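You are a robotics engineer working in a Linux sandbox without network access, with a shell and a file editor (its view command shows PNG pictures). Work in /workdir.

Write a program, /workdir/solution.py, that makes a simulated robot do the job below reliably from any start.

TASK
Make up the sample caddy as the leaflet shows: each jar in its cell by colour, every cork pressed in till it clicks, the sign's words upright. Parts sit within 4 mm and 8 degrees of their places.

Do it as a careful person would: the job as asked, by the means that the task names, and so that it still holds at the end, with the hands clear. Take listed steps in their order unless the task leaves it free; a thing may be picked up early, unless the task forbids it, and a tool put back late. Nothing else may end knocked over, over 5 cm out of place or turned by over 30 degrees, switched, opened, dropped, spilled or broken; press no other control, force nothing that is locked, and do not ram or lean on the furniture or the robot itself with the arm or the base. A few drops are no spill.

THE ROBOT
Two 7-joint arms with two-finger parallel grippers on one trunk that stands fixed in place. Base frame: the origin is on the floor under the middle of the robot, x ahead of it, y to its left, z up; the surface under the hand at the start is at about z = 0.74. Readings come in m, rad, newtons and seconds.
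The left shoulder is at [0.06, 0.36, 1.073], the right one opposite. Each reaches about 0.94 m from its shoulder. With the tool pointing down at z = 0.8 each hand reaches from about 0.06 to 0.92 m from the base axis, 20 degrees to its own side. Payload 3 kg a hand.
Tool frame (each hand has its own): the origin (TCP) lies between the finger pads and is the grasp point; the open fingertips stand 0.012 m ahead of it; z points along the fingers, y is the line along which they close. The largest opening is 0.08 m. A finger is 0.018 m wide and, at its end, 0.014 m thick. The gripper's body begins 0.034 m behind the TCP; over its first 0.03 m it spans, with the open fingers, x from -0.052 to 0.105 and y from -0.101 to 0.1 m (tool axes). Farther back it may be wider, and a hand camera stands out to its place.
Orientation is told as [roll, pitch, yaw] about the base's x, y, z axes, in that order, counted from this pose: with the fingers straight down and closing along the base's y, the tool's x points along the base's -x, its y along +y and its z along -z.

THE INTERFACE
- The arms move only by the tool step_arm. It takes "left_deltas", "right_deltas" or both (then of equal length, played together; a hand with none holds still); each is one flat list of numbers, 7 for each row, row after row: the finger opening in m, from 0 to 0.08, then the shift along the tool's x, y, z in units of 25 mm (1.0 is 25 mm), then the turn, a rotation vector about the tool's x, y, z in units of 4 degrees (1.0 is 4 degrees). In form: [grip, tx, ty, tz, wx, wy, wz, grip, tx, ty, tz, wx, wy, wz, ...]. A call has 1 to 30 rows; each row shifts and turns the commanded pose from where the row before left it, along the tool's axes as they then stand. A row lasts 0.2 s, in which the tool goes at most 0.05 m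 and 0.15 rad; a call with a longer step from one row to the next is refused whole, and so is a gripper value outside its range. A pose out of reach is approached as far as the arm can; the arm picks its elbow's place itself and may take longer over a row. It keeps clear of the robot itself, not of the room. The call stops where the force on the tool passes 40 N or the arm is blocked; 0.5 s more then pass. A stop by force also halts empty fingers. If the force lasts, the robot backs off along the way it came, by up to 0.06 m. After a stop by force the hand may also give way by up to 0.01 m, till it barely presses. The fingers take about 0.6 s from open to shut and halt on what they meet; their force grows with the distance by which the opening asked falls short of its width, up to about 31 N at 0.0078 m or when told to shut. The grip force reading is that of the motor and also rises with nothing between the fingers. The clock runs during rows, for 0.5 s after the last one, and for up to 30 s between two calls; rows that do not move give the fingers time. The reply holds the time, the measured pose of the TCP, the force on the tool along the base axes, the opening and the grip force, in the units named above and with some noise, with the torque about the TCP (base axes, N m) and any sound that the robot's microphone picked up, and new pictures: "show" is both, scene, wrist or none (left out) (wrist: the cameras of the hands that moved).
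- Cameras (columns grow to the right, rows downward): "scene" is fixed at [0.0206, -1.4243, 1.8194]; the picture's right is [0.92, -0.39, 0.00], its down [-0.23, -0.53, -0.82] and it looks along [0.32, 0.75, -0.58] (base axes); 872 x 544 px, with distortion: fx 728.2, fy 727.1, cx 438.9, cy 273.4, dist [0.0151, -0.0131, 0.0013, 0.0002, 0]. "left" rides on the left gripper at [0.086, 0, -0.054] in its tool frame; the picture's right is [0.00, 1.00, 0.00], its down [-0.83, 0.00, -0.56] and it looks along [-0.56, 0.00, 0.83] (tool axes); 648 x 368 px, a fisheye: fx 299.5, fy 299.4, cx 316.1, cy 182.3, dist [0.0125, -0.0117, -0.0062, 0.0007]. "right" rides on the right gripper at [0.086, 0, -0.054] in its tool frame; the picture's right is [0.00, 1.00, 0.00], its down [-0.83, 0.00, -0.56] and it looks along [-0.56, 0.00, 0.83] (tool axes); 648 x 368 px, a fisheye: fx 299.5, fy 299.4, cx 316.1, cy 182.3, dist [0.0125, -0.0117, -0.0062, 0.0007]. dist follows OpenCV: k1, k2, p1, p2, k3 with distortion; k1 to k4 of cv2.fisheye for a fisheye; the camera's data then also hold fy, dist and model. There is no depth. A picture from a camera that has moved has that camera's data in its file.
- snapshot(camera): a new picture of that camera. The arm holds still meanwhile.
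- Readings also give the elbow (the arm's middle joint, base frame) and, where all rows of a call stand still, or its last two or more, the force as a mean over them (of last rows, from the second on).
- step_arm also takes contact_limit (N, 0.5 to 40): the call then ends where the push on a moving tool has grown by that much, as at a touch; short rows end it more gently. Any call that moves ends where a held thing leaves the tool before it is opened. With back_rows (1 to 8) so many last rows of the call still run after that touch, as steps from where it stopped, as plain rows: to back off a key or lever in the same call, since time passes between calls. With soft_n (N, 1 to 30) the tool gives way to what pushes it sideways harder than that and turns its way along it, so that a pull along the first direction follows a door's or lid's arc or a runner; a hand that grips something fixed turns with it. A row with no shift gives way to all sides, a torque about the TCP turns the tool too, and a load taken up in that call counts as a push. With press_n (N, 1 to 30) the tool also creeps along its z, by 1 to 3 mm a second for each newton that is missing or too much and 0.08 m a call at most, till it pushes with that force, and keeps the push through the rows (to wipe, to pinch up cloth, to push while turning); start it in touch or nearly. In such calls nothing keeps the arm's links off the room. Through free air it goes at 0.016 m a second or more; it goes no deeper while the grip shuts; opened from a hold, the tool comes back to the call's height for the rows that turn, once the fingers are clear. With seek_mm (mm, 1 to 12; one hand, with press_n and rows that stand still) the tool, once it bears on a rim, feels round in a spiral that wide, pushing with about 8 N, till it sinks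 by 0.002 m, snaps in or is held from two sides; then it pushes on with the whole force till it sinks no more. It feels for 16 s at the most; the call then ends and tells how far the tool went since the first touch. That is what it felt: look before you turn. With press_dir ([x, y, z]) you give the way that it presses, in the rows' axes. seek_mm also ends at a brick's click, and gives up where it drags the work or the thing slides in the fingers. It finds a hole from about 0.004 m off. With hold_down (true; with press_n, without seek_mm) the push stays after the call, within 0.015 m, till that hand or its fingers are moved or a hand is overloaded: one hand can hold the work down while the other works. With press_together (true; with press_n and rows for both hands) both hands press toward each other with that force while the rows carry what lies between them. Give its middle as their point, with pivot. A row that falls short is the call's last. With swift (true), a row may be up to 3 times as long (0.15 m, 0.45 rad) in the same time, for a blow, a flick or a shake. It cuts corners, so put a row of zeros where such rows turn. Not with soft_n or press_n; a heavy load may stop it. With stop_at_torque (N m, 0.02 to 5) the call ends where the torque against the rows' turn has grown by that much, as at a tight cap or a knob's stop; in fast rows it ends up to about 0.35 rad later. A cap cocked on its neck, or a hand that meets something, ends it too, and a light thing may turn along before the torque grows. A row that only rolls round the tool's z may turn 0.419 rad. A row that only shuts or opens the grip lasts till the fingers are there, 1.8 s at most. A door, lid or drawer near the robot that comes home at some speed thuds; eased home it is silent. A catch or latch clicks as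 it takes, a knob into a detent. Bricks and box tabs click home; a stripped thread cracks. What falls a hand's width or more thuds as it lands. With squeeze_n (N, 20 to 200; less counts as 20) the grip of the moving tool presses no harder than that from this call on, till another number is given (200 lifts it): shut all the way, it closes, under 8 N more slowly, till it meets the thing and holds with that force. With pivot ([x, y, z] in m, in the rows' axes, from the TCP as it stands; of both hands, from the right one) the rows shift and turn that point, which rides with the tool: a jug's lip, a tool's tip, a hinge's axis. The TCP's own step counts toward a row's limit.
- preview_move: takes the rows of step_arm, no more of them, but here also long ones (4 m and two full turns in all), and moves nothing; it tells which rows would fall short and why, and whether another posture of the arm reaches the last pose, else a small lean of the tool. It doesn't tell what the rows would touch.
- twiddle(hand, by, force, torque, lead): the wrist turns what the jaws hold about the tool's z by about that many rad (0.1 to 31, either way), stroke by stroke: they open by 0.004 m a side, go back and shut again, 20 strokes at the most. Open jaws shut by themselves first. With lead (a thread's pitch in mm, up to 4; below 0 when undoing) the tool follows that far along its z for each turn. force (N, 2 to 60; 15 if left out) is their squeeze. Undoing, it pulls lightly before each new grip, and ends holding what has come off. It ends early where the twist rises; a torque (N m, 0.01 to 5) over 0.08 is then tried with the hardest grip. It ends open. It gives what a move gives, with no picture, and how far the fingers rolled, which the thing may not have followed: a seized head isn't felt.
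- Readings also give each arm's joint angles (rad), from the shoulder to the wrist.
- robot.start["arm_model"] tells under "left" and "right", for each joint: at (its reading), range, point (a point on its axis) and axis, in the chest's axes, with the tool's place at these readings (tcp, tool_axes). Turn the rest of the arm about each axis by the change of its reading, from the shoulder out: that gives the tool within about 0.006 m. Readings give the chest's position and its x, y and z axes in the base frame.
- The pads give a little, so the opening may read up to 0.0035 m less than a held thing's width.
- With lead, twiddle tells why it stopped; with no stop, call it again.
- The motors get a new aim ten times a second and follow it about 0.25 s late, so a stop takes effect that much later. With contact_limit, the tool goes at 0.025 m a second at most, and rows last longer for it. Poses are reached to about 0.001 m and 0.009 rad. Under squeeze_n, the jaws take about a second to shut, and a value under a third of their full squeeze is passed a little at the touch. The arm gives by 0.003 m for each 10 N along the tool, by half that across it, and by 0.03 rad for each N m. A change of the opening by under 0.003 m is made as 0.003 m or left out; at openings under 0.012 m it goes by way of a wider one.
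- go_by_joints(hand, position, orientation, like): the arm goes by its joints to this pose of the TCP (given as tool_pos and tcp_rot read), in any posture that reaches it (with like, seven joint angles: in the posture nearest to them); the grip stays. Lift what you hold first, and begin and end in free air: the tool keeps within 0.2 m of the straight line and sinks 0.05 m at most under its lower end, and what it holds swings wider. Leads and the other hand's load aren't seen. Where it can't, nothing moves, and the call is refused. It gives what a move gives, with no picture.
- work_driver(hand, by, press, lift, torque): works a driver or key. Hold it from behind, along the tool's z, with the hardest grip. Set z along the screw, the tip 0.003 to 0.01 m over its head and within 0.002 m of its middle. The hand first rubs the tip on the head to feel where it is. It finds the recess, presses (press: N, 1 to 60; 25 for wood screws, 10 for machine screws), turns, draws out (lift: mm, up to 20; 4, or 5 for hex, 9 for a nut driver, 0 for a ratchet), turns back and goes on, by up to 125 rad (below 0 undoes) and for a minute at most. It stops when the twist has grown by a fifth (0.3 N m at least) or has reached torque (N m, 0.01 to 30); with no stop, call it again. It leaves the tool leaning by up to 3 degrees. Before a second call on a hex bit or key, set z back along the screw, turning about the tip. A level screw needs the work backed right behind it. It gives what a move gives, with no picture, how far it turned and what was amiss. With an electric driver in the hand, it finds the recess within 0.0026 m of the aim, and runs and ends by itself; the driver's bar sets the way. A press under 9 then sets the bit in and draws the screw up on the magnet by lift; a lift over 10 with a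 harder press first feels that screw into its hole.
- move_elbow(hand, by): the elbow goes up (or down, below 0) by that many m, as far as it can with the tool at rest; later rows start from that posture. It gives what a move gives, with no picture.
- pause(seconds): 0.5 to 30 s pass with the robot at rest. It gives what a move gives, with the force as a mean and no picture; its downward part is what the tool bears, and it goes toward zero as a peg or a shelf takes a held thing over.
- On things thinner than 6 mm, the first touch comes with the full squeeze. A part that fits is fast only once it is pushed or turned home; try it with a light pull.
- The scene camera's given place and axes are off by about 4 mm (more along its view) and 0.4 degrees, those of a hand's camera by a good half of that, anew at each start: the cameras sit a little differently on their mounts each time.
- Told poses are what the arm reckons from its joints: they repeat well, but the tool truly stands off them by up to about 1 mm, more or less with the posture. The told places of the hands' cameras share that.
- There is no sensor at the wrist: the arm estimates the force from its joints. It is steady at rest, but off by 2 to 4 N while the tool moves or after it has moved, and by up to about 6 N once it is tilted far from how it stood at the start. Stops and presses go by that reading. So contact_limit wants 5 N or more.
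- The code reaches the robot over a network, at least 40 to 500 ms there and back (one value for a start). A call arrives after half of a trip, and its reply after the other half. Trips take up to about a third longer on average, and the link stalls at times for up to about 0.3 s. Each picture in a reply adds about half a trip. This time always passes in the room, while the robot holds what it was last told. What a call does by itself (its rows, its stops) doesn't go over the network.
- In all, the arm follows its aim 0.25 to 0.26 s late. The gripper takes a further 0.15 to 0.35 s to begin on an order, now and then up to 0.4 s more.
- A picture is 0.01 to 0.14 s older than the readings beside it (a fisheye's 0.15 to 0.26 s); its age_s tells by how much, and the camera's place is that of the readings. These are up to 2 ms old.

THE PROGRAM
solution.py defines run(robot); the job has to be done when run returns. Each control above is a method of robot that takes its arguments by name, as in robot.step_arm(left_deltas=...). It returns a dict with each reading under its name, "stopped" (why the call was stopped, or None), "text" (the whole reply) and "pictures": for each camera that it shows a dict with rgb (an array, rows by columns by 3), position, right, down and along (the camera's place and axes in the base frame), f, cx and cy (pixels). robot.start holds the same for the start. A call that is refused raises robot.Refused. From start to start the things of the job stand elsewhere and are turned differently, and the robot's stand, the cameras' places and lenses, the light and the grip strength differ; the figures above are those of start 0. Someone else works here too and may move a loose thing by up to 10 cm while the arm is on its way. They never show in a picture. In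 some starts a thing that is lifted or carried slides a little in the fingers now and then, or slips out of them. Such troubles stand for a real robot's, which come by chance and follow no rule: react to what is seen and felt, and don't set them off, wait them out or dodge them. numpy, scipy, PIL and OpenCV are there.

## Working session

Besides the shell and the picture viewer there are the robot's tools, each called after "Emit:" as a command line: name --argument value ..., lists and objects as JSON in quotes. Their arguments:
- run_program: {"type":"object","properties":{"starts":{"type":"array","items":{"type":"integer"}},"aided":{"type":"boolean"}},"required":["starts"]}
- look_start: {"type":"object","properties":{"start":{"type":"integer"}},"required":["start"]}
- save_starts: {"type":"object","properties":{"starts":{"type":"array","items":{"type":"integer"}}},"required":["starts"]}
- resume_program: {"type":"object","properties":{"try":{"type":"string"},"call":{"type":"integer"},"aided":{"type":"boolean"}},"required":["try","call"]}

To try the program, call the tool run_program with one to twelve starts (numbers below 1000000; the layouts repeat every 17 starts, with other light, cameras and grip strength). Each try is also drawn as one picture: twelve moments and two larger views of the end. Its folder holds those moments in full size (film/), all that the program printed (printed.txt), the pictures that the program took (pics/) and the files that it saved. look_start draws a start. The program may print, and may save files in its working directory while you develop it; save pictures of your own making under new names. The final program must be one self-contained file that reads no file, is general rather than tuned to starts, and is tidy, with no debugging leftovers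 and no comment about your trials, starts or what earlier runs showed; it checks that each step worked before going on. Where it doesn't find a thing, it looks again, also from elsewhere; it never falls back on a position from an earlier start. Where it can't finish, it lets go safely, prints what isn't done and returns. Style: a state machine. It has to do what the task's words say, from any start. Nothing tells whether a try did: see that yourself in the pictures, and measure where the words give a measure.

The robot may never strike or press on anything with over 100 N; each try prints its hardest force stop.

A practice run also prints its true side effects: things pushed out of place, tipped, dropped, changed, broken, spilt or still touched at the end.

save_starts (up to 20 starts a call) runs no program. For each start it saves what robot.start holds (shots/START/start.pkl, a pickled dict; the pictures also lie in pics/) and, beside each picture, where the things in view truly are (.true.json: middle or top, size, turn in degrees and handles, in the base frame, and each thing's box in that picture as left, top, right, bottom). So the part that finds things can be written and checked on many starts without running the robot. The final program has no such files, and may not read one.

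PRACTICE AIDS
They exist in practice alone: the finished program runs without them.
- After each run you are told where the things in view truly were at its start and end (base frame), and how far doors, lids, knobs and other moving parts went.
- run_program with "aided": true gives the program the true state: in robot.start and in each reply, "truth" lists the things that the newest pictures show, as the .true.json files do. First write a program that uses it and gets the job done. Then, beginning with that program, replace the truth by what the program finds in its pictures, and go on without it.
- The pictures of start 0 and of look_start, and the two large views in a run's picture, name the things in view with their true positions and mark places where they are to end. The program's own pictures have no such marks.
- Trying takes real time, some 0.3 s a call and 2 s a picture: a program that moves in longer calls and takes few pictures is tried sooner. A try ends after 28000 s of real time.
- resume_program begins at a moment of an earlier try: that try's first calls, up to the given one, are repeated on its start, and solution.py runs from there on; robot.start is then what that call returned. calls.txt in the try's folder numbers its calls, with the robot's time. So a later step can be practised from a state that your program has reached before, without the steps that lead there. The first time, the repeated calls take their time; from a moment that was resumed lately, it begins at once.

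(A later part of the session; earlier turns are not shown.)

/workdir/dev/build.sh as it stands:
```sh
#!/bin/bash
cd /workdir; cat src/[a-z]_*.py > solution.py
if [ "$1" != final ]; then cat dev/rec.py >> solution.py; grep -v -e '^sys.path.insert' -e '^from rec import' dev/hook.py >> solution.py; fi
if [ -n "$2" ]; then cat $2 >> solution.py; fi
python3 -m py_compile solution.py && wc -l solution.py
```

```bash
cd /workdir; sed -n 205,232p solution.py; for f in a_geom b_shapes c_parts d_vision e_find f_arm g_plan h_scene; do echo "=== $f"; diff src_v5/$f.py src/$f.py | head -150; done | cut -c1-170 | head -420
```

```text
    All are given as chains of (x, z) corners.
    """

    def __init__(self, thickness, pieces, marked, plain, step=0.003):
        def lines(chains):
            return [line for chain in chains for line in path(*[(x, 0, z) for x, z in chain])]

        x, _, z = np.reshape(lines(sum(pieces, [])), (-1, 3)).T
        solid = box((x.min(), x.max()), (-thickness / 2, thickness / 2), (0, z.max()))
        super().__init__([solid], lines(sum(pieces, [])), step)
        self.pieces = [Figure(thickness, [piece], [], [], step) for piece in pieces] if pieces[1:] else []
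        self.marked, self.plain = (along_lines(lines(chains), 0.003)[0] for chains in (marked, plain))

    def outline(self, eye):
        return self.points, self.directions


class Lathe:
    """A round shape about z, given by its profile and the rings (radius, height) that show."""

    def __init__(self, profile, rings, step=0.003):
        self.radii, self.heights = np.array(profile, float).T
        self.height, self.width = self.heights[-1], 2 * self.radii.max()
        self.centre = np.array([0, 0, self.height / 2])
        self.radius = math.hypot(self.height, self.width) / 2
        flank, slope = along_lines(path(*[(r, 0, z) for r, z in profile]), step)
        steep = slope[:, 2] > 0.6
=== a_geom
=== b_shapes
92a93,112
> class Figure(Blocks):
>     """How a flat thing shows when it lies: its rim in several pieces, and lines along which it is marked or plain.
> 
>     All are given as chains of (x, z) corners.
>     """
> 
>     def __init__(self, thickness, pieces, marked, plain, step=0.003):
>         def lines(chains):
>             return [line for chain in chains for line in path(*[(x, 0, z) for x, z in chain])]
> 
>         x, _, z = np.reshape(lines(sum(pieces, [])), (-1, 3)).T
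>         solid = box((x.min(), x.max()), (-thickness / 2, thickness / 2), (0, z.max()))
>         super().__init__([solid], lines(sum(pieces, [])), step)
>         self.pieces = [Figure(thickness, [piece], [], [], step) for piece in pieces] if pieces[1:] else []
>         self.marked, self.plain = (along_lines(lines(chains), 0.003)[0] for chains in (marked, plain))
> 
>     def outline(self, eye):
>         return self.points, self.directions
> 
> 
132a153,156
> 
> 
> def lowest(bodies):
>     return min(apply(pose, shape.skin)[:, 2].min() for shape, pose in bodies)
=== c_parts
29a30
>     "pale": (39, 6.5, (0.25, 0.52), (0.15, 1)),
65a67,95
> def plate_figure(plate, marked, plain, printed=()):
>     """The lines along a plate make one piece and those across it another; `printed` are the (xs, zs) of boxes on it."""
>     boxes = [((-plate.length / 2, plate.length / 2), (0, plate.height)), *printed]
>     return Figure(0.003, [[[(x, z) for x in xs] for xs, zs in boxes for z in zs],
>                           [[(x, z) for z in zs] for xs, zs in boxes for x in xs]], marked, plain, 0.004)
> 
> 
> def sign_figure():
>     """The sign is plain but for its two lines of words."""
>     def rules(*heights):
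>         return [[(-0.048, z), (0.048, z)] for z in heights]
> 
>     words = [((-0.0505, 0.0505), (0.091, 0.1045)), ((-0.0435, 0.0435), (0.076, 0.083))]
>     return plate_figure(SIGN, rules(0.094, 0.101), rules(0.014, 0.035, 0.055), words)
> 
> 
> def divider_figure(plate, notches, low, high):
>     """A divider is plain but for its notches."""
>     ends = (-plate.length / 2, *notches, plate.length / 2)
>     return plate_figure(plate, [[(x, low), (x, high)] for x in notches],
>                         [[(a + 0.008, z), (b - 0.008, z)] for a, b in zip(ends, ends[1:]) for z in (0.01, 0.02, 0.03)])
> 
> 
> def spoon_figure():
>     handle = [(-0.005, 0.077), (-0.005, 0.002), (0, -0.001), (0.005, 0.002), (0.005, 0.077)]
>     bowl = [(0.0125 * math.sin(a), 0.0945 - 0.016 * math.cos(a)) for a in np.linspace(0, 2 * math.pi, 25)]
>     return Figure(0.010, [[handle], [bowl]], [bowl], [[(x, 0.01), (x, 0.07)] for x in (-0.017, 0.017)])
> 
> 
98a129,144
> 
> FIGURES = {
>     LONG_DIVIDER: divider_figure(LONG_DIVIDER, (-CELL_PITCH / 2, CELL_PITCH / 2), 0.019, 0.038),
>     SHORT_DIVIDER: divider_figure(SHORT_DIVIDER, (0,), 0.002, 0.021),
>     SIGN: sign_figure(),
>     SPOON: spoon_figure(),
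> }
> 
> # What colour a figure shows at which of its points, and on what share of them at least and at most.
> TINTS = {FIGURES[plate]: [(FIGURES[plate].plain, "pale", 0.5, 1)] for plate in DIVIDERS}
> TINTS[FIGURES[SIGN]] = [(FIGURES[SIGN].marked, "white", 0.15, 1), (FIGURES[SIGN].plain, "table", 0.6, 1),
>                         (np.linspace((-0.055, 0, 0.11), (0.055, 0, 0.11), 30), "white", 0, 0.25)]
> TINTS[FIGURES[SPOON]] = [(np.outer(np.linspace(0.005, 0.1, 20), Z), "tan", 0.6, 1)]
> 
> # The heights at which a fallen plate may lie: the table, a board, the rails, the caddy, dividers, corks.
> LEVELS = (TABLE, BOARD, BOARD + 0.012, BOARD + 0.025, TABLE + CADDY_TOP, BOARD + 0.040, TABLE + 0.088)
=== d_vision
3,5d2
< PIXEL = 0.001
< 
< 
40,42c37,39
<     def shrunk(self, point):
<         """The picture with pixels that span a millimetre at a point, in which rounded edges look crisp."""
<         scale = min(1.0, np.linalg.norm(point - self.eye) / (PIXEL * self.focal[0]))
---
>     def shrunk(self, point, pixel=0.001):
>         """The picture with pixels of a given size at a point; rounded edges look crisp in it."""
>         scale = min(1.0, np.linalg.norm(point - self.eye) / (pixel * self.focal[0]))
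101a99,102
>     @functools.cached_property
>     def busy(self):
>         return cv2.GaussianBlur(np.linalg.norm(self.edge_field, axis=2), (0, 0), 2)
> 
103,104c104
<         strength = cv2.GaussianBlur(np.linalg.norm(self.edge_field, axis=2), (0, 0), 2)
<         return sample(strength, self.project(points))
---
>         return sample(self.busy, self.project(points))
=== e_find
3a4
> LOOSE = np.array([0.003, 0.003, 0.003, 5, 5, 3])
92c93
<     return [moved(pose, Z * (ground - apply(pose, shape.skin)[:, 2].min())) for pose in poses]
---
>     return [moved(pose, Z * (ground - lowest([(shape, pose)]))) for pose in poses]
161a163,232
> 
> 
> def fallen_poses(figure):
>     """The ways in which a plate or the spoon may lie: first those that are level on something, then those that lean."""
>     level = [(turn(X, 90), ground) for ground in LEVELS]
>     leaning = [(turn(X, lean), TABLE + 0.003) for lean in range(0, 41, 10)]
>     leaning += [(turn(Y, slope) @ turn(Z, spin) @ turn(X, 90), TABLE + 0.003)
>                 for slope in (10, 20, 30, 40) for spin in range(0, 360, 45)]
>     for kinds in (level, leaning):
>         poses = [moved(pose, Z * (ground - lowest([(figure, pose)]))) for pose, ground in kinds]
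>         yield [turn(Z, yaw) @ pose for pose in poses for yaw in range(0, 360, 6)]
> 
> 
> def unrest(figure, pose, others):
>     """How far a thing floats above all others or lies inside one; upright, it may stand in a slot."""
>     foot = lowest([(figure, pose)]) - TABLE
>     rim = np.maximum(apply(pose, figure.points), (-np.inf, -np.inf, TABLE + 0.004))
>     sunk = -min(shape.distance(apply(inverse(place), rim)).min() for shape, place in others)
>     return max(min(foot, gap((figure, pose), others)), -foot, 2 * sunk * (angle(pose[:3, 2], Z) > 8))
> 
> 
> def has_tints(figure, pose, views, others):
>     """Whether one of the pictures shows all of a figure's colours."""
>     def share(view, points, colour):
>         seen = view.has_colour(points[None], colour)[0, view.shows(points, others)]
>         return seen.sum() / (len(seen) + 1)
> 
>     return any(all(least <= share(view, apply(pose, points), colour) < most for points, colour, least, most in TINTS[figure])
>                for view in views)
> 
> 
> def likeness(figure, pose, views, others=()):
>     """How much the pictures look like a figure at a pose: all pieces of its rim, its marks and its plain parts."""
>     def busy(points):
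>         seen = [view.edge_strength(points[None])[0, view.shows(points, others)] for view in views]
>         return np.concatenate(seen + [[0.3]]).mean()
> 
>     rim = [match(piece, pose, views, others=others)[0] for piece in figure.pieces]
>     return (min(rim) + np.mean(rim)) / 2 + 0.5 * (busy(apply(pose, figure.marked)) - busy(apply(pose, figure.plain)))
> 
> 
> def find_fallen(shape, likely, spot, reach, views, others):
>     """Looks for a plate or the spoon at some likely poses and within reach of a spot; gives (likeness, pose) pairs."""
>     def alike(pose, other):
>         return np.linalg.norm(apply(pose, figure.skin) - apply(other, figure.skin), axis=1).max() < 0.008
> 
>     figure, found = FIGURES[shape], []
>     small, across = [view.shrunk(spot, 0.002) for view in views], grid((0.033, 0.033, 0), 0.003)
>     for poses, doubt, offsets in zip(fallen_poses(figure), (0.0, 0.1), (across, np.vstack([across, across + 0.01 * Z]))):
>         rough = [search(figure, [centred(figure, pose, spot + tile)], small, offsets)
>                  for tile in grid((reach - 0.033, reach - 0.033, 0), 0.066) for pose in poses]
>         rough = [pose for score, pose in rough
>                  if score > 0.25 and has_tints(figure, pose, views, ()) and unrest(figure, pose, others) < 0.009]
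>         kept = [(pose, -0.1) for pose in likely]
>         for pose in sorted(rough, key=lambda pose: -likeness(figure, pose, small)):
>             if len(kept) < 20 and not any(alike(pose, other) for other, _ in kept):
>                 kept.append((pose, doubt))
>         for pose, against in kept:
>             pose = settle(figure, pose, small, 0.012, (-4, -2, 0, 2, 4), others)[1]
>             tilted = [turned(figure, turned(figure, pose, pose[:3, 0], roll), pose[:3, 2], pitch)
>                       for roll, pitch in itertools.product((0, 10, -10), repeat=2)]
>             loose = search(figure, tilted, small, grid((0.006, 0.006, 0.015), 0.003), others)[1]
>             loose = fit(figure, fit(figure, loose, small, LOOSE, others=others), views, LOOSE / 2, others=others)
>             for pose, extra in ((fit(figure, pose, views, FLAT / 2, others=others), 0.0), (loose, 0.05)):
>                 extra += 40 * max(0, unrest(figure, pose, others) - 0.003)
>                 found += [(likeness(figure, each, views + small, others) - against - extra, each)
>                           for each in (pose, turned(figure, pose, pose[:3, 1], 180)) if has_tints(figure, each, views, others)]
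>         if best(found)[0] > (0.88 if shape in DIVIDERS else 0.6):
>             break
>     return found
=== f_arm
107c107,108
<             arm.check_load()
---
>             if (lost := arm.lost_load()) and arm in ways:
>                 raise Trouble(f"the {lost.name} has slipped out of the fingers")
238a240
>         opening = 0.0 if self.load else min(self.opening, 0.08)
240c242
<                 (self.opening, *origin(step) / 0.025, *np.degrees(rotation_vector(step[:3, :3])) / 4)]
---
>                 (opening, *origin(step) / 0.025, *np.degrees(rotation_vector(step[:3, :3])) / 4)]
275,276c277,278
<     def press(self, force, rows=2, **options):
<         """Presses straight down."""
---
>     def press(self, force, way, **options):
>         """Presses straight down, all along a way."""
278c280
<         self.rig.play({self: [self.aim] * rows}, press_n=force, press_dir=down, **options)
---
>         self.rig.play({self: way}, press_n=force, press_dir=down, **options)
302,304c304,308
<     def check_load(self):
<         if self.load:
<             self.load.pose = self.pose @ self.hold
---
>     def lost_load(self):
>         """Keeps track of the load, and gives it if it has left the fingers."""
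>         load = self.load
>         if load:
>             load.pose = self.pose @ self.hold
306,307c310,311
<                 lost, self.load = self.load, None
<                 raise lost.missed("has slipped out of the fingers")
---
>                 self.load, load.sure = None, False
>         return None if self.load else load
=== g_plan
13,15c13,17
< def sign_grip(outward):
<     """Each hand takes its own end of the sign's top edge and leans away from the other."""
<     return face_grip((-0.03 * outward, 0, SIGN.height - 0.008), 90 - 90 * outward, -30)
---
> def usual_grip(shape, outward):
>     """The grip on the top of a plate or the spoon; each hand takes its own end of the sign and leans away from the other."""
>     if shape is SIGN:
>         return face_grip((-0.03 * outward, 0, SIGN.height - 0.008), 90 - 90 * outward, -30)
>     return face_grip((0, 0, 0.094 if shape is SPOON else 0.037), 180)
31,34d32
< 
< 
< def lowest(bodies):
<     return min(apply(pose, shape.skin)[:, 2].min() for shape, pose in bodies)
=== h_scene
15c15,16
<         self.seat, self.entry, self.colour, self.in_rack = seat, entry, colour, in_rack
---
>         self.seat, self.entry, self.colour = seat, entry, colour
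>         self.rack_seat = self.in_rack = in_rack
17c18,19
<         self.searches = self.hard_grips = self.set_downs = self.insertions = self.presses = 0
---
>         self.searches = self.blind_looks = self.hard_grips = self.set_downs = self.shifts = 0
>         self.insertions = self.presses = 0
87a90,97
>     def see_surroundings(self, part, views):
>         """Measures the caddy or the rack if a fallen part is near it, and does not hide it."""
>         for thing, see in ((self.caddy, self.see_caddy), (self.rack, self.see_rack)):
>             if gap(part.body, [thing.body]) < 0.05:
>                 with contextlib.suppress(Trouble):
>                     see(views)
>                 thing.sure = True
> 
102,105c112,114
<     def see_corks(self, views):
<         """Adds the corks that the pictures show to the loose ones; one is doubted where a hand has found none."""
<         def doubted(score, pose):
<             return score - 0.08 * sum(np.linalg.norm(apply(pose, CORK.centre) - spot) < 0.02 for spot in self.empty_spots)
---
>     def doubt(self, shape, pose):
>         """A finding counts for less where a hand has already found nothing."""
>         return 0.08 * sum(np.linalg.norm(apply(pose, shape.centre) - spot) < 0.02 for spot in self.empty_spots)
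107c116,118
<         found = distinct((doubted(*cork), cork[1]) for cork in find_corks(views, self.area, self.bodies()))
---
>     def see_corks(self, views):
>         """Adds the corks that the pictures show to the loose ones."""
>         found = distinct((score - self.doubt(CORK, pose), pose) for score, pose in find_corks(views, self.area, self.bodies()))
108a120,132
> 
>     def see_fallen(self, part, views, spot, reach):
>         """Finds a plate or the spoon about a spot, and turns its frame so that its y points upward."""
>         shape, others = part.shape, self.bodies(part) + [(JAR_BOARD, pose) for pose in self.boards]
>         twins = [apply(pose, shape.centre) for other, pose in others if other is shape]
>         likely = [part.pose] if part.sure else [self.rack.pose @ part.rack_seat, self.caddy.pose @ part.seat]
>         score, pose = best((score - self.doubt(shape, pose), pose)
>                            for score, pose in find_fallen(shape, likely, spot, reach, views, others)
>                            if all(np.linalg.norm(apply(pose, shape.centre) - twin) > 0.01 for twin in twins))
>         if score < max(0.4, (0.47 if shape is SIGN else 0.55) - 0.025 * part.blind_looks):
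>             part.blind_looks += 1
>             raise part.missed("is not found")
>         part.seen_at(pose @ turn(Z, 180 * (pose[2, 1] < 0)))
```

```bash
cd /workdir; rm -rf src_v8; cp -r src src_v8; bash dev/build.sh final; cp solution.py /tmp/final_a.py; md5sum solution.py; grep -n "open(\|truth\|import os\|import sys\|savez\|imwrite\|pickle" solution.py; tail -3 solution.py
```

```text
2668 solution.py
96997a4c5c0c1b8344d2e53a8b05e90a  solution.py

def run(robot):
    Job(robot).run()
```

Emit:
run_program --starts '[206,207,209,210,211,212,213,214,215,216,217,218]'

```text
start 206: the program ran to its end; ended at 697 s after 326 calls; force stops 0; side effects: none; picture: runs/033_start206/film.png
truly, at the start (base frame, m): sample caddy middle [0.662, 0.06, 0.762], turned 152.0 degrees; long divider middle [0.791, -0.172, 0.768], turned -90.0 degrees; short divider middle [0.746, -0.172, 0.768], turned -90.0 degrees; short divider middle [0.701, -0.172, 0.768], turned -90.0 degrees; sample jar middle [0.57, 0.373, 0.778], turned 122.0 degrees; sample jar middle [0.821, 0.401, 0.778], turned 174.0 degrees; sample jar middle [0.641, 0.448, 0.778], turned -90.0 degrees; sample jar middle [0.795, 0.268, 0.778], turned 177.0 degrees; sample jar middle [0.667, 0.215, 0.778], turned 78.0 degrees; sample jar middle [0.748, 0.333, 0.778], turned 79.0 degrees; sample spoon middle [0.786, -0.322, 0.802], turned -90.0 degrees; header sign middle [0.836, -0.172, 0.805], turned -90.0 degrees; cork stopper middle [0.394, -0.05, 0.751], turned 69.0 degrees; cork stopper middle [0.482, -0.058, 0.751], turned 15.0 degrees; cork stopper middle [0.68, -0.368, 0.759], turned 34.0 degrees; cork stopper middle [0.541, -0.302, 0.759], turned 156.0 degrees
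truly, at the end (base frame, m): sample caddy middle [0.4, 0.098, 0.762], turned -90.0 degrees; long divider middle [0.393, 0.114, 0.774], turned -90.0 degrees; short divider middle [0.393, 0.089, 0.774], turned 180.0 degrees; short divider middle [0.393, 0.138, 0.774], turned 180.0 degrees; sample jar middle [0.418, 0.164, 0.784], turned 121.0 degrees; sample jar middle [0.417, 0.115, 0.784], turned 174.0 degrees; sample jar middle [0.417, 0.066, 0.784], turned -90.0 degrees; sample jar middle [0.368, 0.163, 0.784], turned 177.0 degrees; sample jar middle [0.369, 0.113, 0.784], turned 78.0 degrees; sample jar middle [0.368, 0.065, 0.784], turned 79.0 degrees; sample spoon middle [0.392, 0.018, 0.808], turned -90.0 degrees; header sign middle [0.456, 0.114, 0.811], turned -90.0 degrees; cork stopper middle [0.417, 0.066, 0.816], turned 68.0 degrees; cork stopper middle [0.417, 0.115, 0.816], turned 14.0 degrees; cork stopper middle [0.368, 0.065, 0.816], turned 33.0 degrees; cork stopper middle [0.368, 0.163, 0.816], turned 156.0 degrees

start 207: the program ran to its end; ended at 832 s after 370 calls; force stops 1, the hardest at 40 N; side effects: none; picture: runs/033_start207/film.png
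truly, at the start (base frame, m): sample caddy middle [0.746, 0.068, 0.762], turned -90.0 degrees; long divider middle [0.841, -0.172, 0.768], turned -90.0 degrees; short divider middle [0.796, -0.172, 0.768], turned -90.0 degrees; short divider middle [0.751, -0.172, 0.768], turned -90.0 degrees; sample jar middle [0.601, 0.3, 0.778], turned -156.0 degrees; sample jar middle [0.832, 0.408, 0.778], turned -32.0 degrees; sample jar middle [0.606, 0.407, 0.778], turned 59.0 degrees; sample jar middle [0.785, 0.21, 0.778], turned 33.0 degrees; sample jar middle [0.62, 0.225, 0.778], turned -146.0 degrees; sample jar middle [0.826, 0.296, 0.778], turned -149.0 degrees; sample spoon middle [0.836, -0.322, 0.802], turned -90.0 degrees; header sign middle [0.886, -0.172, 0.805], turned -90.0 degrees; cork stopper middle [0.637, 0.077, 0.751], turned 49.0 degrees; cork stopper middle [0.893, -0.395, 0.751], turned 105.0 degrees; cork stopper middle [0.704, -0.348, 0.759], turned -79.0 degrees; cork stopper middle [0.677, -0.074, 0.759], turned -165.0 degrees
truly, at the end (base frame, m): sample caddy middle [0.4, 0.021, 0.762], turned -90.0 degrees; long divider middle [0.392, 0.037, 0.774], turned -90.0 degrees; short divider middle [0.392, 0.012, 0.774], turned -180.0 degrees; short divider middle [0.392, 0.061, 0.774], turned -180.0 degrees; sample jar middle [0.417, 0.087, 0.784], turned -156.0 degrees; sample jar middle [0.417, 0.038, 0.784], turned -32.0 degrees; sample jar middle [0.418, -0.011, 0.784], turned 59.0 degrees; sample jar middle [0.369, 0.084, 0.784], turned 33.0 degrees; sample jar middle [0.368, 0.036, 0.784], turned -145.0 degrees; sample jar middle [0.37, -0.011, 0.784], turned -149.0 degrees; sample spoon middle [0.392, -0.059, 0.808], turned -90.0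 degrees; header sign middle [0.456, 0.037, 0.811], turned -90.0 degrees; cork stopper middle [0.418, -0.011, 0.816], turned 49.0 degrees; cork stopper middle [0.37, -0.011, 0.816], turned 129.0 degrees; cork stopper middle [0.368, 0.036, 0.816], turned -78.0 degrees; cork stopper middle [0.417, 0.087, 0.816], turned -165.0 degrees

start 209: the program ran to its end; ended at 819 s after 349 calls; force stops 0; side effects: none; picture: runs/033_start209/film.png
truly, at the start (base frame, m): sample caddy middle [0.714, 0.015, 0.762], turned -33.0 degrees; long divider middle [0.791, -0.222, 0.768], turned -90.0 degrees; short divider middle [0.746, -0.222, 0.768], turned -90.0 degrees; short divider middle [0.701, -0.222, 0.768], turned -90.0 degrees; sample jar middle [0.598, 0.286, 0.778], turned -26.0 degrees; sample jar middle [0.741, 0.454, 0.778], turned 84.0 degrees; sample jar middle [0.624, 0.45, 0.778], turned 85.0 degrees; sample jar middle [0.8, 0.214, 0.778], turned -100.0 degrees; sample jar middle [0.625, 0.164, 0.778], turned 96.0 degrees; sample jar middle [0.801, 0.28, 0.778], turned 12.0 degrees; sample spoon middle [0.786, -0.372, 0.802], turned -90.0 degrees; header sign middle [0.836, -0.222, 0.805], turned -90.0 degrees; cork stopper middle [0.608, -0.293, 0.759], turned -142.0 degrees; cork stopper middle [0.626, -0.139, 0.759], turned -7.0 degrees; cork stopper middle [0.884, -0.381, 0.756], turned -93.0 degrees; cork stopper middle [0.512, -0.176, 0.751], turned 86.0 degrees
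truly, at the end (base frame, m): sample caddy middle [0.401, 0.018, 0.762], turned -90.0 degrees; long divider middle [0.394, 0.034, 0.774], turned -90.0 degrees; short divider middle [0.393, 0.01, 0.774], turned -180.0 degrees; short divider middle [0.393, 0.059, 0.774], turned -180.0 degrees; sample jar middle [0.417, 0.085, 0.784], turned -27.0 degrees; sample jar middle [0.418, 0.034, 0.784], turned 84.0 degrees; sample jar middle [0.417, -0.013, 0.784], turned 87.0 degrees; sample jar middle [0.368, 0.085, 0.784], turned -102.0 degrees; sample jar middle [0.371, 0.033, 0.784], turned 97.0 degrees; sample jar middle [0.37, -0.016, 0.784], turned 11.0 degrees; sample spoon middle [0.393, -0.062, 0.808], turned -90.0 degrees; header sign middle [0.457, 0.034, 0.811], turned -90.0 degrees; cork stopper middle [0.371, 0.033, 0.816], turned -142.0 degrees; cork stopper middle [0.417, 0.085, 0.816], turned -10.0 degrees; cork stopper middle [0.368, 0.085, 0.816], turned -101.0 degrees; cork stopper middle [0.417, -0.013, 0.816], turned 117.0 degrees

start 210: the program ran to its end; ended at 844 s after 374 calls; force stops 0; side effects: none; picture: runs/033_start210/film.png
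truly, at the start (base frame, m): sample caddy middle [0.729, 0.013, 0.762], turned 171.0 degrees; long divider middle [0.791, -0.222, 0.768], turned -90.0 degrees; short divider middle [0.746, -0.222, 0.768], turned -90.0 degrees; short divider middle [0.701, -0.222, 0.768], turned -90.0 degrees; sample jar middle [0.611, 0.322, 0.778], turned 35.0 degrees; sample jar middle [0.796, 0.505, 0.761], turned -177.0 degrees; sample jar middle [0.665, 0.395, 0.778], turned -36.0 degrees; sample jar middle [0.758, 0.186, 0.778], turned -54.0 degrees; sample jar middle [0.663, 0.237, 0.778], turned 8.0 degrees; sample jar middle [0.818, 0.313, 0.778], turned 161.0 degrees; sample spoon middle [0.786, -0.372, 0.802], turned -90.0 degrees; header sign middle [0.836, -0.222, 0.805], turned -90.0 degrees; cork stopper middle [0.893, -0.42, 0.756], turned 111.0 degrees; cork stopper middle [0.578, -0.382, 0.759], turned -85.0 degrees; cork stopper middle [0.704, -0.344, 0.759], turned 79.0 degrees; cork stopper middle [0.567, 0.031, 0.751], turned -24.0 degrees
truly, at the end (base frame, m): sample caddy middle [0.401, 0.02, 0.762], turned -90.0 degrees; long divider middle [0.393, 0.037, 0.774], turned -90.0 degrees; short divider middle [0.394, 0.012, 0.774], turned 180.0 degrees; short divider middle [0.394, 0.061, 0.774], turned 180.0 degrees; sample jar middle [0.419, 0.085, 0.784], turned 36.0 degrees; sample jar middle [0.418, 0.037, 0.784], turned 176.0 degrees; sample jar middle [0.418, -0.011, 0.784], turned -36.0 degrees; sample jar middle [0.37, 0.086, 0.784], turned -54.0 degrees; sample jar middle [0.37, 0.036, 0.784], turned 8.0 degrees; sample jar middle [0.368, -0.012, 0.784], turned 160.0 degrees; sample spoon middle [0.393, -0.059, 0.808], turned -90.0 degrees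; header sign middle [0.458, 0.036, 0.811], turned -90.0 degrees; cork stopper middle [0.37, 0.036, 0.816], turned 100.0 degrees; cork stopper middle [0.37, 0.086, 0.816], turned -85.0 degrees; cork stopper middle [0.368, -0.012, 0.816], turned 79.0 degrees; cork stopper middle [0.418, 0.037, 0.816], turned -26.0 degrees

start 211: the program ran to its end; ended at 982 s after 398 calls; force stops 0; side effects: none; picture: runs/033_start211/film.png
truly, at the start (base frame, m): sample caddy middle [0.765, -0.029, 0.762], turned -109.0 degrees; long divider middle [0.841, -0.272, 0.768], turned -90.0 degrees; short divider middle [0.796, -0.272, 0.768], turned -90.0 degrees; short divider middle [0.751, -0.272, 0.768], turned -90.0 degrees; sample jar middle [0.639, 0.321, 0.778], turned 51.0 degrees; sample jar middle [0.859, 0.372, 0.778], turned 98.0 degrees; sample jar middle [0.667, 0.462, 0.77], turned 165.0 degrees; sample jar middle [0.785, 0.165, 0.778], turned -64.0 degrees; sample jar middle [0.64, 0.166, 0.778], turned 89.0 degrees; sample jar middle [0.801, 0.258, 0.778], turned -90.0 degrees; sample spoon middle [0.836, -0.422, 0.802], turned -90.0 degrees; header sign middle [0.886, -0.272, 0.805], turned -90.0 degrees; cork stopper middle [0.52, -0.345, 0.751], turned -130.0 degrees; cork stopper middle [0.541, -0.255, 0.751], turned 123.0 degrees; cork stopper middle [0.594, -0.11, 0.751], turned 93.0 degrees; cork stopper middle [0.847, -0.503, 0.751], turned -150.0 degrees
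truly, at the end (base frame, m): sample caddy middle [0.398, 0.02, 0.762], turned -90.0 degrees; long divider middle [0.39, 0.036, 0.774], turned -90.0 degrees; short divider middle [0.39, 0.011, 0.774], turned -180.0 degrees; short divider middle [0.39, 0.06, 0.774], turned -180.0 degrees; sample jar middle [0.414, 0.085, 0.784], turned 63.0 degrees; sample jar middle [0.415, 0.036, 0.784], turned 102.0 degrees; sample jar middle [0.416, -0.014, 0.784], turned 166.0 degrees; sample jar middle [0.366, 0.085, 0.784], turned -64.0 degrees; sample jar middle [0.367, 0.037, 0.784], turned 88.0 degrees; sample jar middle [0.366, -0.014, 0.784], turned -90.0 degrees; sample spoon middle [0.391, -0.061, 0.808], turned -89.0 degrees; header sign middle [0.453, 0.037, 0.811], turned -90.0 degrees; cork stopper middle [0.366, -0.014, 0.816], turned -99.0 degrees; cork stopper middle [0.414, 0.085, 0.816], turned 73.0 degrees; cork stopper middle [0.416, -0.014, 0.816], turned 94.0 degrees; cork stopper middle [0.415, 0.036, 0.816], turned -134.0 degrees

start 212: the program ran to its end; ended at 917 s after 374 calls; force stops 0; side effects: none; picture: runs/033_start212/film.png
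truly, at the start (base frame, m): sample caddy middle [0.751, 0.069, 0.762], turned 145.0 degrees; long divider middle [0.841, -0.172, 0.768], turned -90.0 degrees; short divider middle [0.796, -0.172, 0.768], turned -90.0 degrees; short divider middle [0.751, -0.172, 0.768], turned -90.0 degrees; sample jar middle [0.613, 0.378, 0.778], turned -132.0 degrees; sample jar middle [0.806, 0.479, 0.778], turned 77.0 degrees; sample jar middle [0.686, 0.53, 0.77], turned 64.0 degrees; sample jar middle [0.788, 0.306, 0.778], turned 48.0 degrees; sample jar middle [0.608, 0.27, 0.778], turned -136.0 degrees; sample jar middle [0.833, 0.386, 0.778], turned -60.0 degrees; sample spoon middle [0.836, -0.322, 0.802], turned -90.0 degrees; header sign middle [0.886, -0.172, 0.805], turned -90.0 degrees; cork stopper middle [0.583, 0.006, 0.751], turned 45.0 degrees; cork stopper middle [0.599, -0.324, 0.759], turned -124.0 degrees; cork stopper middle [0.609, -0.109, 0.759], turned -11.0 degrees; cork stopper middle [0.688, -0.162, 0.759], turned -22.0 degrees
truly, at the end (base frame, m): sample caddy middle [0.401, 0.021, 0.762], turned -90.0 degrees; long divider middle [0.394, 0.038, 0.774], turned -90.0 degrees; short divider middle [0.394, 0.013, 0.774], turned 180.0 degrees; short divider middle [0.394, 0.062, 0.774], turned 180.0 degrees; sample jar middle [0.419, 0.088, 0.784], turned -132.0 degrees; sample jar middle [0.42, 0.037, 0.784], turned 77.0 degrees; sample jar middle [0.418, -0.01, 0.784], turned 64.0 degrees; sample jar middle [0.369, 0.087, 0.784], turned 48.0 degrees; sample jar middle [0.37, 0.037, 0.784], turned -136.0 degrees; sample jar middle [0.369, -0.012, 0.784], turned -59.0 degrees; sample spoon middle [0.393, -0.059, 0.808], turned -90.0 degrees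; header sign middle [0.457, 0.038, 0.811], turned -90.0 degrees; cork stopper middle [0.418, -0.01, 0.816], turned 44.0 degrees; cork stopper middle [0.37, 0.037, 0.816], turned -122.0 degrees; cork stopper middle [0.369, -0.012, 0.816], turned -12.0 degrees; cork stopper middle [0.419, 0.088, 0.816], turned -22.0 degrees

start 213: the program ran to its end; ended at 822 s after 363 calls; force stops 0; side effects: none; picture: runs/033_start213/film.png
truly, at the start (base frame, m): sample caddy middle [0.746, -0.032, 0.762], turned -90.0 degrees; long divider middle [0.841, -0.272, 0.768], turned -90.0 degrees; short divider middle [0.796, -0.272, 0.768], turned -90.0 degrees; short divider middle [0.751, -0.272, 0.768], turned -90.0 degrees; sample jar middle [0.625, 0.254, 0.778], turned 168.0 degrees; sample jar middle [0.8, 0.399, 0.778], turned -17.0 degrees; sample jar middle [0.67, 0.468, 0.77], turned 172.0 degrees; sample jar middle [0.829, 0.146, 0.778], turned 63.0 degrees; sample jar middle [0.73, 0.165, 0.778], turned 111.0 degrees; sample jar middle [0.846, 0.242, 0.778], turned -138.0 degrees; sample spoon middle [0.836, -0.422, 0.802], turned -90.0 degrees; header sign middle [0.886, -0.272, 0.805], turned -90.0 degrees; cork stopper middle [0.673, -0.297, 0.759], turned -19.0 degrees; cork stopper middle [0.865, -0.044, 0.751], turned -156.0 degrees; cork stopper middle [0.562, -0.122, 0.751], turned -117.0 degrees; cork stopper middle [0.683, -0.533, 0.751], turned -9.0 degrees
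truly, at the end (base frame, m): sample caddy middle [0.4, 0.022, 0.762], turned -90.0 degrees; long divider middle [0.392, 0.038, 0.774], turned -90.0 degrees; short divider middle [0.392, 0.013, 0.774], turned -180.0 degrees; short divider middle [0.392, 0.062, 0.774], turned -180.0 degrees; sample jar middle [0.417, 0.088, 0.784], turned 168.0 degrees; sample jar middle [0.418, 0.039, 0.784], turned -17.0 degrees; sample jar middle [0.417, -0.01, 0.784], turned 172.0 degrees; sample jar middle [0.368, 0.087, 0.784], turned 63.0 degrees; sample jar middle [0.369, 0.038, 0.784], turned 111.0 degrees; sample jar middle [0.368, -0.011, 0.784], turned -138.0 degrees; sample spoon middle [0.392, -0.059, 0.808], turned -90.0 degrees; header sign middle [0.455, 0.038, 0.811], turned -90.0 degrees; cork stopper middle [0.369, 0.038, 0.816], turned -19.0 degrees; cork stopper middle [0.418, 0.039, 0.816], turned 154.0 degrees; cork stopper middle [0.417, -0.01, 0.816], turned -116.0 degrees; cork stopper middle [0.417, 0.088, 0.816], turned -9.0 degrees

start 214: the program ran to its end; ended at 1417 s after 472 calls; force stops 1, the hardest at 40 N; side effects: caddy cork4 on the floor; picture: runs/033_start214/film.png
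truly, at the start (base frame, m): sample caddy middle [0.721, 0.005, 0.762], turned -98.0 degrees; long divider middle [0.791, -0.222, 0.768], turned -90.0 degrees; short divider middle [0.746, -0.222, 0.768], turned -90.0 degrees; short divider middle [0.701, -0.222, 0.768], turned -90.0 degrees; sample jar middle [0.58, 0.273, 0.778], turned -90.0 degrees; sample jar middle [0.771, 0.376, 0.778], turned 26.0 degrees; sample jar middle [0.587, 0.384, 0.778], turned -150.0 degrees; sample jar middle [0.777, 0.238, 0.778], turned 67.0 degrees; sample jar middle [0.609, 0.204, 0.778], turned 20.0 degrees; sample jar middle [0.751, 0.308, 0.778], turned -90.0 degrees; sample spoon middle [0.786, -0.372, 0.802], turned -90.0 degrees; header sign middle [0.836, -0.222, 0.805], turned -90.0 degrees; cork stopper middle [0.925, -0.236, 0.751], turned -51.0 degrees; cork stopper middle [0.774, -0.437, 0.755], turned -140.0 degrees; cork stopper middle [0.907, -0.325, 0.751], turned 38.0 degrees; cork stopper middle [0.729, -0.336, 0.759], turned -3.0 degrees
truly, at the end (base frame, m): sample caddy middle [0.404, 0.01, 0.762], turned -88.0 degrees; long divider middle [0.396, 0.026, 0.774], turned -88.0 degrees; short divider middle [0.397, 0.001, 0.774], turned -178.0 degrees; short divider middle [0.395, 0.05, 0.774], turned -178.0 degrees; sample jar middle [0.419, 0.077, 0.784], turned -88.0 degrees; sample jar middle [0.421, 0.026, 0.784], turned 28.0 degrees; sample jar middle [0.423, -0.022, 0.784], turned -147.0 degrees; sample jar middle [0.37, 0.073, 0.784], turned 69.0 degrees; sample jar middle [0.373, 0.024, 0.784], turned 23.0 degrees; sample jar middle [0.374, -0.025, 0.784], turned -88.0 degrees; sample spoon middle [0.399, -0.071, 0.808], turned -88.0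 degrees; header sign middle [0.458, 0.028, 0.811], turned -88.0 degrees; cork stopper middle [0.373, 0.024, 0.816], turned -4.0 degrees; cork stopper middle [0.374, -0.025, 0.816], turned -112.0 degrees; cork stopper middle [0.423, -0.022, 0.816], turned -10.0 degrees; cork stopper middle [0.419, 0.077, 0.816], turned 13.0 degrees
Giving up: the cork of the purple jar is not where it was.
Not done: cork of the purple jar

start 215: the program ran to its end; ended at 850 s after 371 calls; force stops 0; side effects: none; picture: runs/033_start215/film.png
truly, at the start (base frame, m): sample caddy middle [0.709, 0.06, 0.762], turned -5.0 degrees; long divider middle [0.841, -0.222, 0.768], turned -90.0 degrees; short divider middle [0.796, -0.222, 0.768], turned -90.0 degrees; short divider middle [0.751, -0.222, 0.768], turned -90.0 degrees; sample jar middle [0.647, 0.377, 0.778], turned -122.0 degrees; sample jar middle [0.854, 0.44, 0.778], turned 133.0 degrees; sample jar middle [0.628, 0.472, 0.775], turned -163.0 degrees; sample jar middle [0.792, 0.18, 0.778], turned -97.0 degrees; sample jar middle [0.61, 0.277, 0.778], turned 101.0 degrees; sample jar middle [0.811, 0.31, 0.778], turned 83.0 degrees; sample spoon middle [0.836, -0.372, 0.802], turned -90.0 degrees; header sign middle [0.886, -0.222, 0.805], turned -90.0 degrees; cork stopper middle [0.771, -0.402, 0.759], turned 70.0 degrees; cork stopper middle [0.547, -0.224, 0.751], turned 116.0 degrees; cork stopper middle [0.794, -0.471, 0.751], turned -32.0 degrees; cork stopper middle [0.568, 0.123, 0.751], turned 167.0 degrees
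truly, at the end (base frame, m): sample caddy middle [0.398, 0.016, 0.762], turned -90.0 degrees; long divider middle [0.39, 0.032, 0.774], turned -90.0 degrees; short divider middle [0.39, 0.007, 0.774], turned -180.0 degrees; short divider middle [0.39, 0.056, 0.774], turned -180.0 degrees; sample jar middle [0.416, 0.082, 0.784], turned -121.0 degrees; sample jar middle [0.416, 0.031, 0.784], turned 117.0 degrees; sample jar middle [0.416, -0.018, 0.784], turned -155.0 degrees; sample jar middle [0.366, 0.081, 0.784], turned -97.0 degrees; sample jar middle [0.368, 0.031, 0.784], turned 101.0 degrees; sample jar middle [0.366, -0.017, 0.784], turned 83.0 degrees; sample spoon middle [0.39, -0.064, 0.808], turned -89.0 degrees; header sign middle [0.454, 0.032, 0.811], turned -90.0 degrees; cork stopper middle [0.416, 0.082, 0.816], turned 86.0 degrees; cork stopper middle [0.366, -0.017, 0.816], turned 88.0 degrees; cork stopper middle [0.416, -0.018, 0.816], turned -31.0 degrees; cork stopper middle [0.416, 0.031, 0.816], turned 168.0 degrees

start 216: the program ran to its end; ended at 771 s after 353 calls; force stops 0; side effects: none; picture: runs/033_start216/film.png
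truly, at the start (base frame, m): sample caddy middle [0.76, 0.041, 0.762], turned -15.0 degrees; long divider middle [0.841, -0.172, 0.768], turned -90.0 degrees; short divider middle [0.796, -0.172, 0.768], turned -90.0 degrees; short divider middle [0.751, -0.172, 0.768], turned -90.0 degrees; sample jar middle [0.611, 0.335, 0.778], turned -60.0 degrees; sample jar middle [0.801, 0.506, 0.778], turned 24.0 degrees; sample jar middle [0.63, 0.485, 0.778], turned -54.0 degrees; sample jar middle [0.787, 0.276, 0.778], turned -117.0 degrees; sample jar middle [0.644, 0.261, 0.778], turned 2.0 degrees; sample jar middle [0.814, 0.357, 0.778], turned -157.0 degrees; sample spoon middle [0.836, -0.322, 0.802], turned -90.0 degrees; header sign middle [0.886, -0.172, 0.805], turned -90.0 degrees; cork stopper middle [0.588, -0.262, 0.759], turned 7.0 degrees; cork stopper middle [0.78, -0.44, 0.751], turned 173.0 degrees; cork stopper middle [0.591, -0.213, 0.759], turned -99.0 degrees; cork stopper middle [0.581, 0.119, 0.751], turned -10.0 degrees
truly, at the end (base frame, m): sample caddy middle [0.401, 0.022, 0.762], turned -90.0 degrees; long divider middle [0.394, 0.039, 0.774], turned -90.0 degrees; short divider middle [0.394, 0.014, 0.774], turned 180.0 degrees; short divider middle [0.394, 0.063, 0.774], turned -180.0 degrees; sample jar middle [0.42, 0.087, 0.784], turned -60.0 degrees; sample jar middle [0.42, 0.038, 0.784], turned 24.0 degrees; sample jar middle [0.419, -0.01, 0.784], turned -57.0 degrees; sample jar middle [0.37, 0.088, 0.784], turned -117.0 degrees; sample jar middle [0.37, 0.038, 0.784], turned 2.0 degrees; sample jar middle [0.369, -0.01, 0.784], turned -156.0 degrees; sample spoon middle [0.394, -0.058, 0.808], turned -90.0 degrees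; header sign middle [0.458, 0.039, 0.811], turned -90.0 degrees; cork stopper middle [0.37, 0.038, 0.816], turned 9.0 degrees; cork stopper middle [0.42, 0.087, 0.816], turned 173.0 degrees; cork stopper middle [0.37, 0.088, 0.816], turned -99.0 degrees; cork stopper middle [0.419, -0.01, 0.816], turned -10.0 degrees

start 217: the program ran to its end; ended at 993 s after 397 calls; force stops 0; side effects: none; picture: runs/033_start217/film.png
truly, at the start (base frame, m): sample caddy middle [0.707, 0.112, 0.762], turned 49.0 degrees; long divider middle [0.791, -0.122, 0.768], turned -90.0 degrees; short divider middle [0.746, -0.122, 0.768], turned -90.0 degrees; short divider middle [0.701, -0.122, 0.768], turned -90.0 degrees; sample jar middle [0.532, 0.363, 0.778], turned -5.0 degrees; sample jar middle [0.751, 0.498, 0.778], turned -90.0 degrees; sample jar middle [0.554, 0.54, 0.778], turned 77.0 degrees; sample jar middle [0.762, 0.286, 0.778], turned -55.0 degrees; sample jar middle [0.688, 0.344, 0.778], turned -94.0 degrees; sample jar middle [0.749, 0.42, 0.778], turned 52.0 degrees; sample spoon middle [0.786, -0.272, 0.802], turned -90.0 degrees; header sign middle [0.836, -0.122, 0.805], turned -90.0 degrees; cork stopper middle [0.621, -0.246, 0.759], turned -17.0 degrees; cork stopper middle [0.623, -0.317, 0.759], turned -49.0 degrees; cork stopper middle [0.489, -0.026, 0.751], turned 119.0 degrees; cork stopper middle [0.488, 0.188, 0.751], turned -175.0 degrees
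truly, at the end (base frame, m): sample caddy middle [0.39, 0.022, 0.762], turned -90.0 degrees; long divider middle [0.383, 0.038, 0.774], turned -90.0 degrees; short divider middle [0.382, 0.014, 0.774], turned -180.0 degrees; short divider middle [0.382, 0.063, 0.774], turned 180.0 degrees; sample jar middle [0.408, 0.088, 0.784], turned -5.0 degrees; sample jar middle [0.407, 0.04, 0.784], turned -90.0 degrees; sample jar middle [0.408, -0.011, 0.784], turned 77.0 degrees; sample jar middle [0.358, 0.088, 0.784], turned -54.0 degrees; sample jar middle [0.36, 0.04, 0.784], turned -93.0 degrees; sample jar middle [0.358, -0.011, 0.784], turned 52.0 degrees; sample spoon middle [0.382, -0.057, 0.808], turned -132.0 degrees; header sign middle [0.445, 0.038, 0.811], turned -90.0 degrees; cork stopper middle [0.358, -0.011, 0.816], turned -16.0 degrees; cork stopper middle [0.408, 0.088, 0.816], turned -49.0 degrees; cork stopper middle [0.36, 0.04, 0.816], turned 103.0 degrees; cork stopper middle [0.408, -0.011, 0.816], turned -160.0 degrees

start 218: the program ran to its end; ended at 722 s after 332 calls; force stops 0; side effects: none; picture: runs/033_start218/film.png
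truly, at the start (base frame, m): sample caddy middle [0.735, 0.118, 0.762], turned -74.0 degrees; long divider middle [0.791, -0.122, 0.768], turned -90.0 degrees; short divider middle [0.746, -0.122, 0.768], turned -90.0 degrees; short divider middle [0.701, -0.122, 0.768], turned -90.0 degrees; sample jar middle [0.548, 0.415, 0.778], turned 167.0 degrees; sample jar middle [0.727, 0.493, 0.778], turned 133.0 degrees; sample jar middle [0.574, 0.504, 0.778], turned 23.0 degrees; sample jar middle [0.785, 0.311, 0.778], turned -143.0 degrees; sample jar middle [0.589, 0.089, 0.77], turned 135.0 degrees; sample jar middle [0.751, 0.408, 0.778], turned -90.0 degrees; sample spoon middle [0.786, -0.272, 0.802], turned -90.0 degrees; header sign middle [0.836, -0.122, 0.805], turned -90.0 degrees; cork stopper middle [0.717, -0.225, 0.759], turned 71.0 degrees; cork stopper middle [0.564, 0.023, 0.751], turned -74.0 degrees; cork stopper middle [0.783, -0.387, 0.751], turned 86.0 degrees; cork stopper middle [0.556, -0.371, 0.751], turned 4.0 degrees
truly, at the end (base frame, m): sample caddy middle [0.398, 0.112, 0.762], turned -90.0 degrees; long divider middle [0.39, 0.128, 0.774], turned -90.0 degrees; short divider middle [0.39, 0.103, 0.774], turned -180.0 degrees; short divider middle [0.39, 0.152, 0.774], turned -180.0 degrees; sample jar middle [0.415, 0.178, 0.784], turned 167.0 degrees; sample jar middle [0.415, 0.129, 0.784], turned 134.0 degrees; sample jar middle [0.416, 0.08, 0.784], turned 24.0 degrees; sample jar middle [0.365, 0.178, 0.784], turned -142.0 degrees; sample jar middle [0.366, 0.127, 0.784], turned 134.0 degrees; sample jar middle [0.366, 0.079, 0.784], turned -90.0 degrees; sample spoon middle [0.39, 0.032, 0.808], turned -89.0 degrees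; header sign middle [0.454, 0.128, 0.811], turned -90.0 degrees; cork stopper middle [0.366, 0.079, 0.816], turned 26.0 degrees; cork stopper middle [0.365, 0.178, 0.816], turned -91.0 degrees; cork stopper middle [0.415, 0.129, 0.816], turned 87.0 degrees; cork stopper middle [0.415, 0.178, 0.816], turned 5.0 degrees
```

```bash
cd /workdir; md5sum solution.py; ls runs/033_start214 runs/033_start217; cat runs/033_start217/printed.txt runs/033_start214/printed.txt; python3 dev/endcheck.py runs/033_start* 2>&1 | tail -30; cat dev/endcheck.py
```

```text
96997a4c5c0c1b8344d2e53a8b05e90a  solution.py
runs/033_start214:
calls.txt
film
film.png
pics
printed.txt
solution.py

runs/033_start217:
calls.txt
film
film.png
pics
printed.txt
solution.py
Giving up: the cork of the purple jar is not where it was.
Not done: cork of the purple jar
Traceback (most recent call last):
  File "/workdir/dev/endcheck.py", line 7, in <module>
    L=load(run); txt=[l[2].get('text','') for l in L]
  File "/workdir/dev/rec.py", line 37, in load
    with open(run+'/log.pkl','rb') as f:
         ~~~~^^^^^^^^^^^^^^^^^^^^^
FileNotFoundError: [Errno 2] No such file or directory: 'runs/033_start206/log.pkl'
"""dev: snaps per run + montage of the last close look"""
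import sys; sys.path.insert(0,'/workdir/dev')
from rec import load,unpack
import numpy as np, cv2, re
ims=[]
for run in sys.argv[1:]:
    L=load(run); txt=[l[2].get('text','') for l in L]
    sounds=[t.partition('heard:')[2].split('\n')[0].strip() for t in txt if 'heard:' in t]
    import collections
    print(run,collections.Counter(sounds),open(run+'/printed.txt').read().strip()[:200])
    last=[l for l in L if l[2].get('pictures')][-1]
    im=list(unpack(last[2])['pictures'].values())[0]['rgb'][:,:,::-1].copy()
    im=im[:,110:540]; im=np.ascontiguousarray(im); cv2.putText(im,run[-3:],(5,20),0,.7,(0,255,255),2); ims.append(im)
while len(ims)%4: ims.append(ims[0]*0)
cv2.imwrite('/workdir/v/a.png',np.vstack([np.hstack(ims[i:i+4]) for i in range(0,len(ims),4)]))
```

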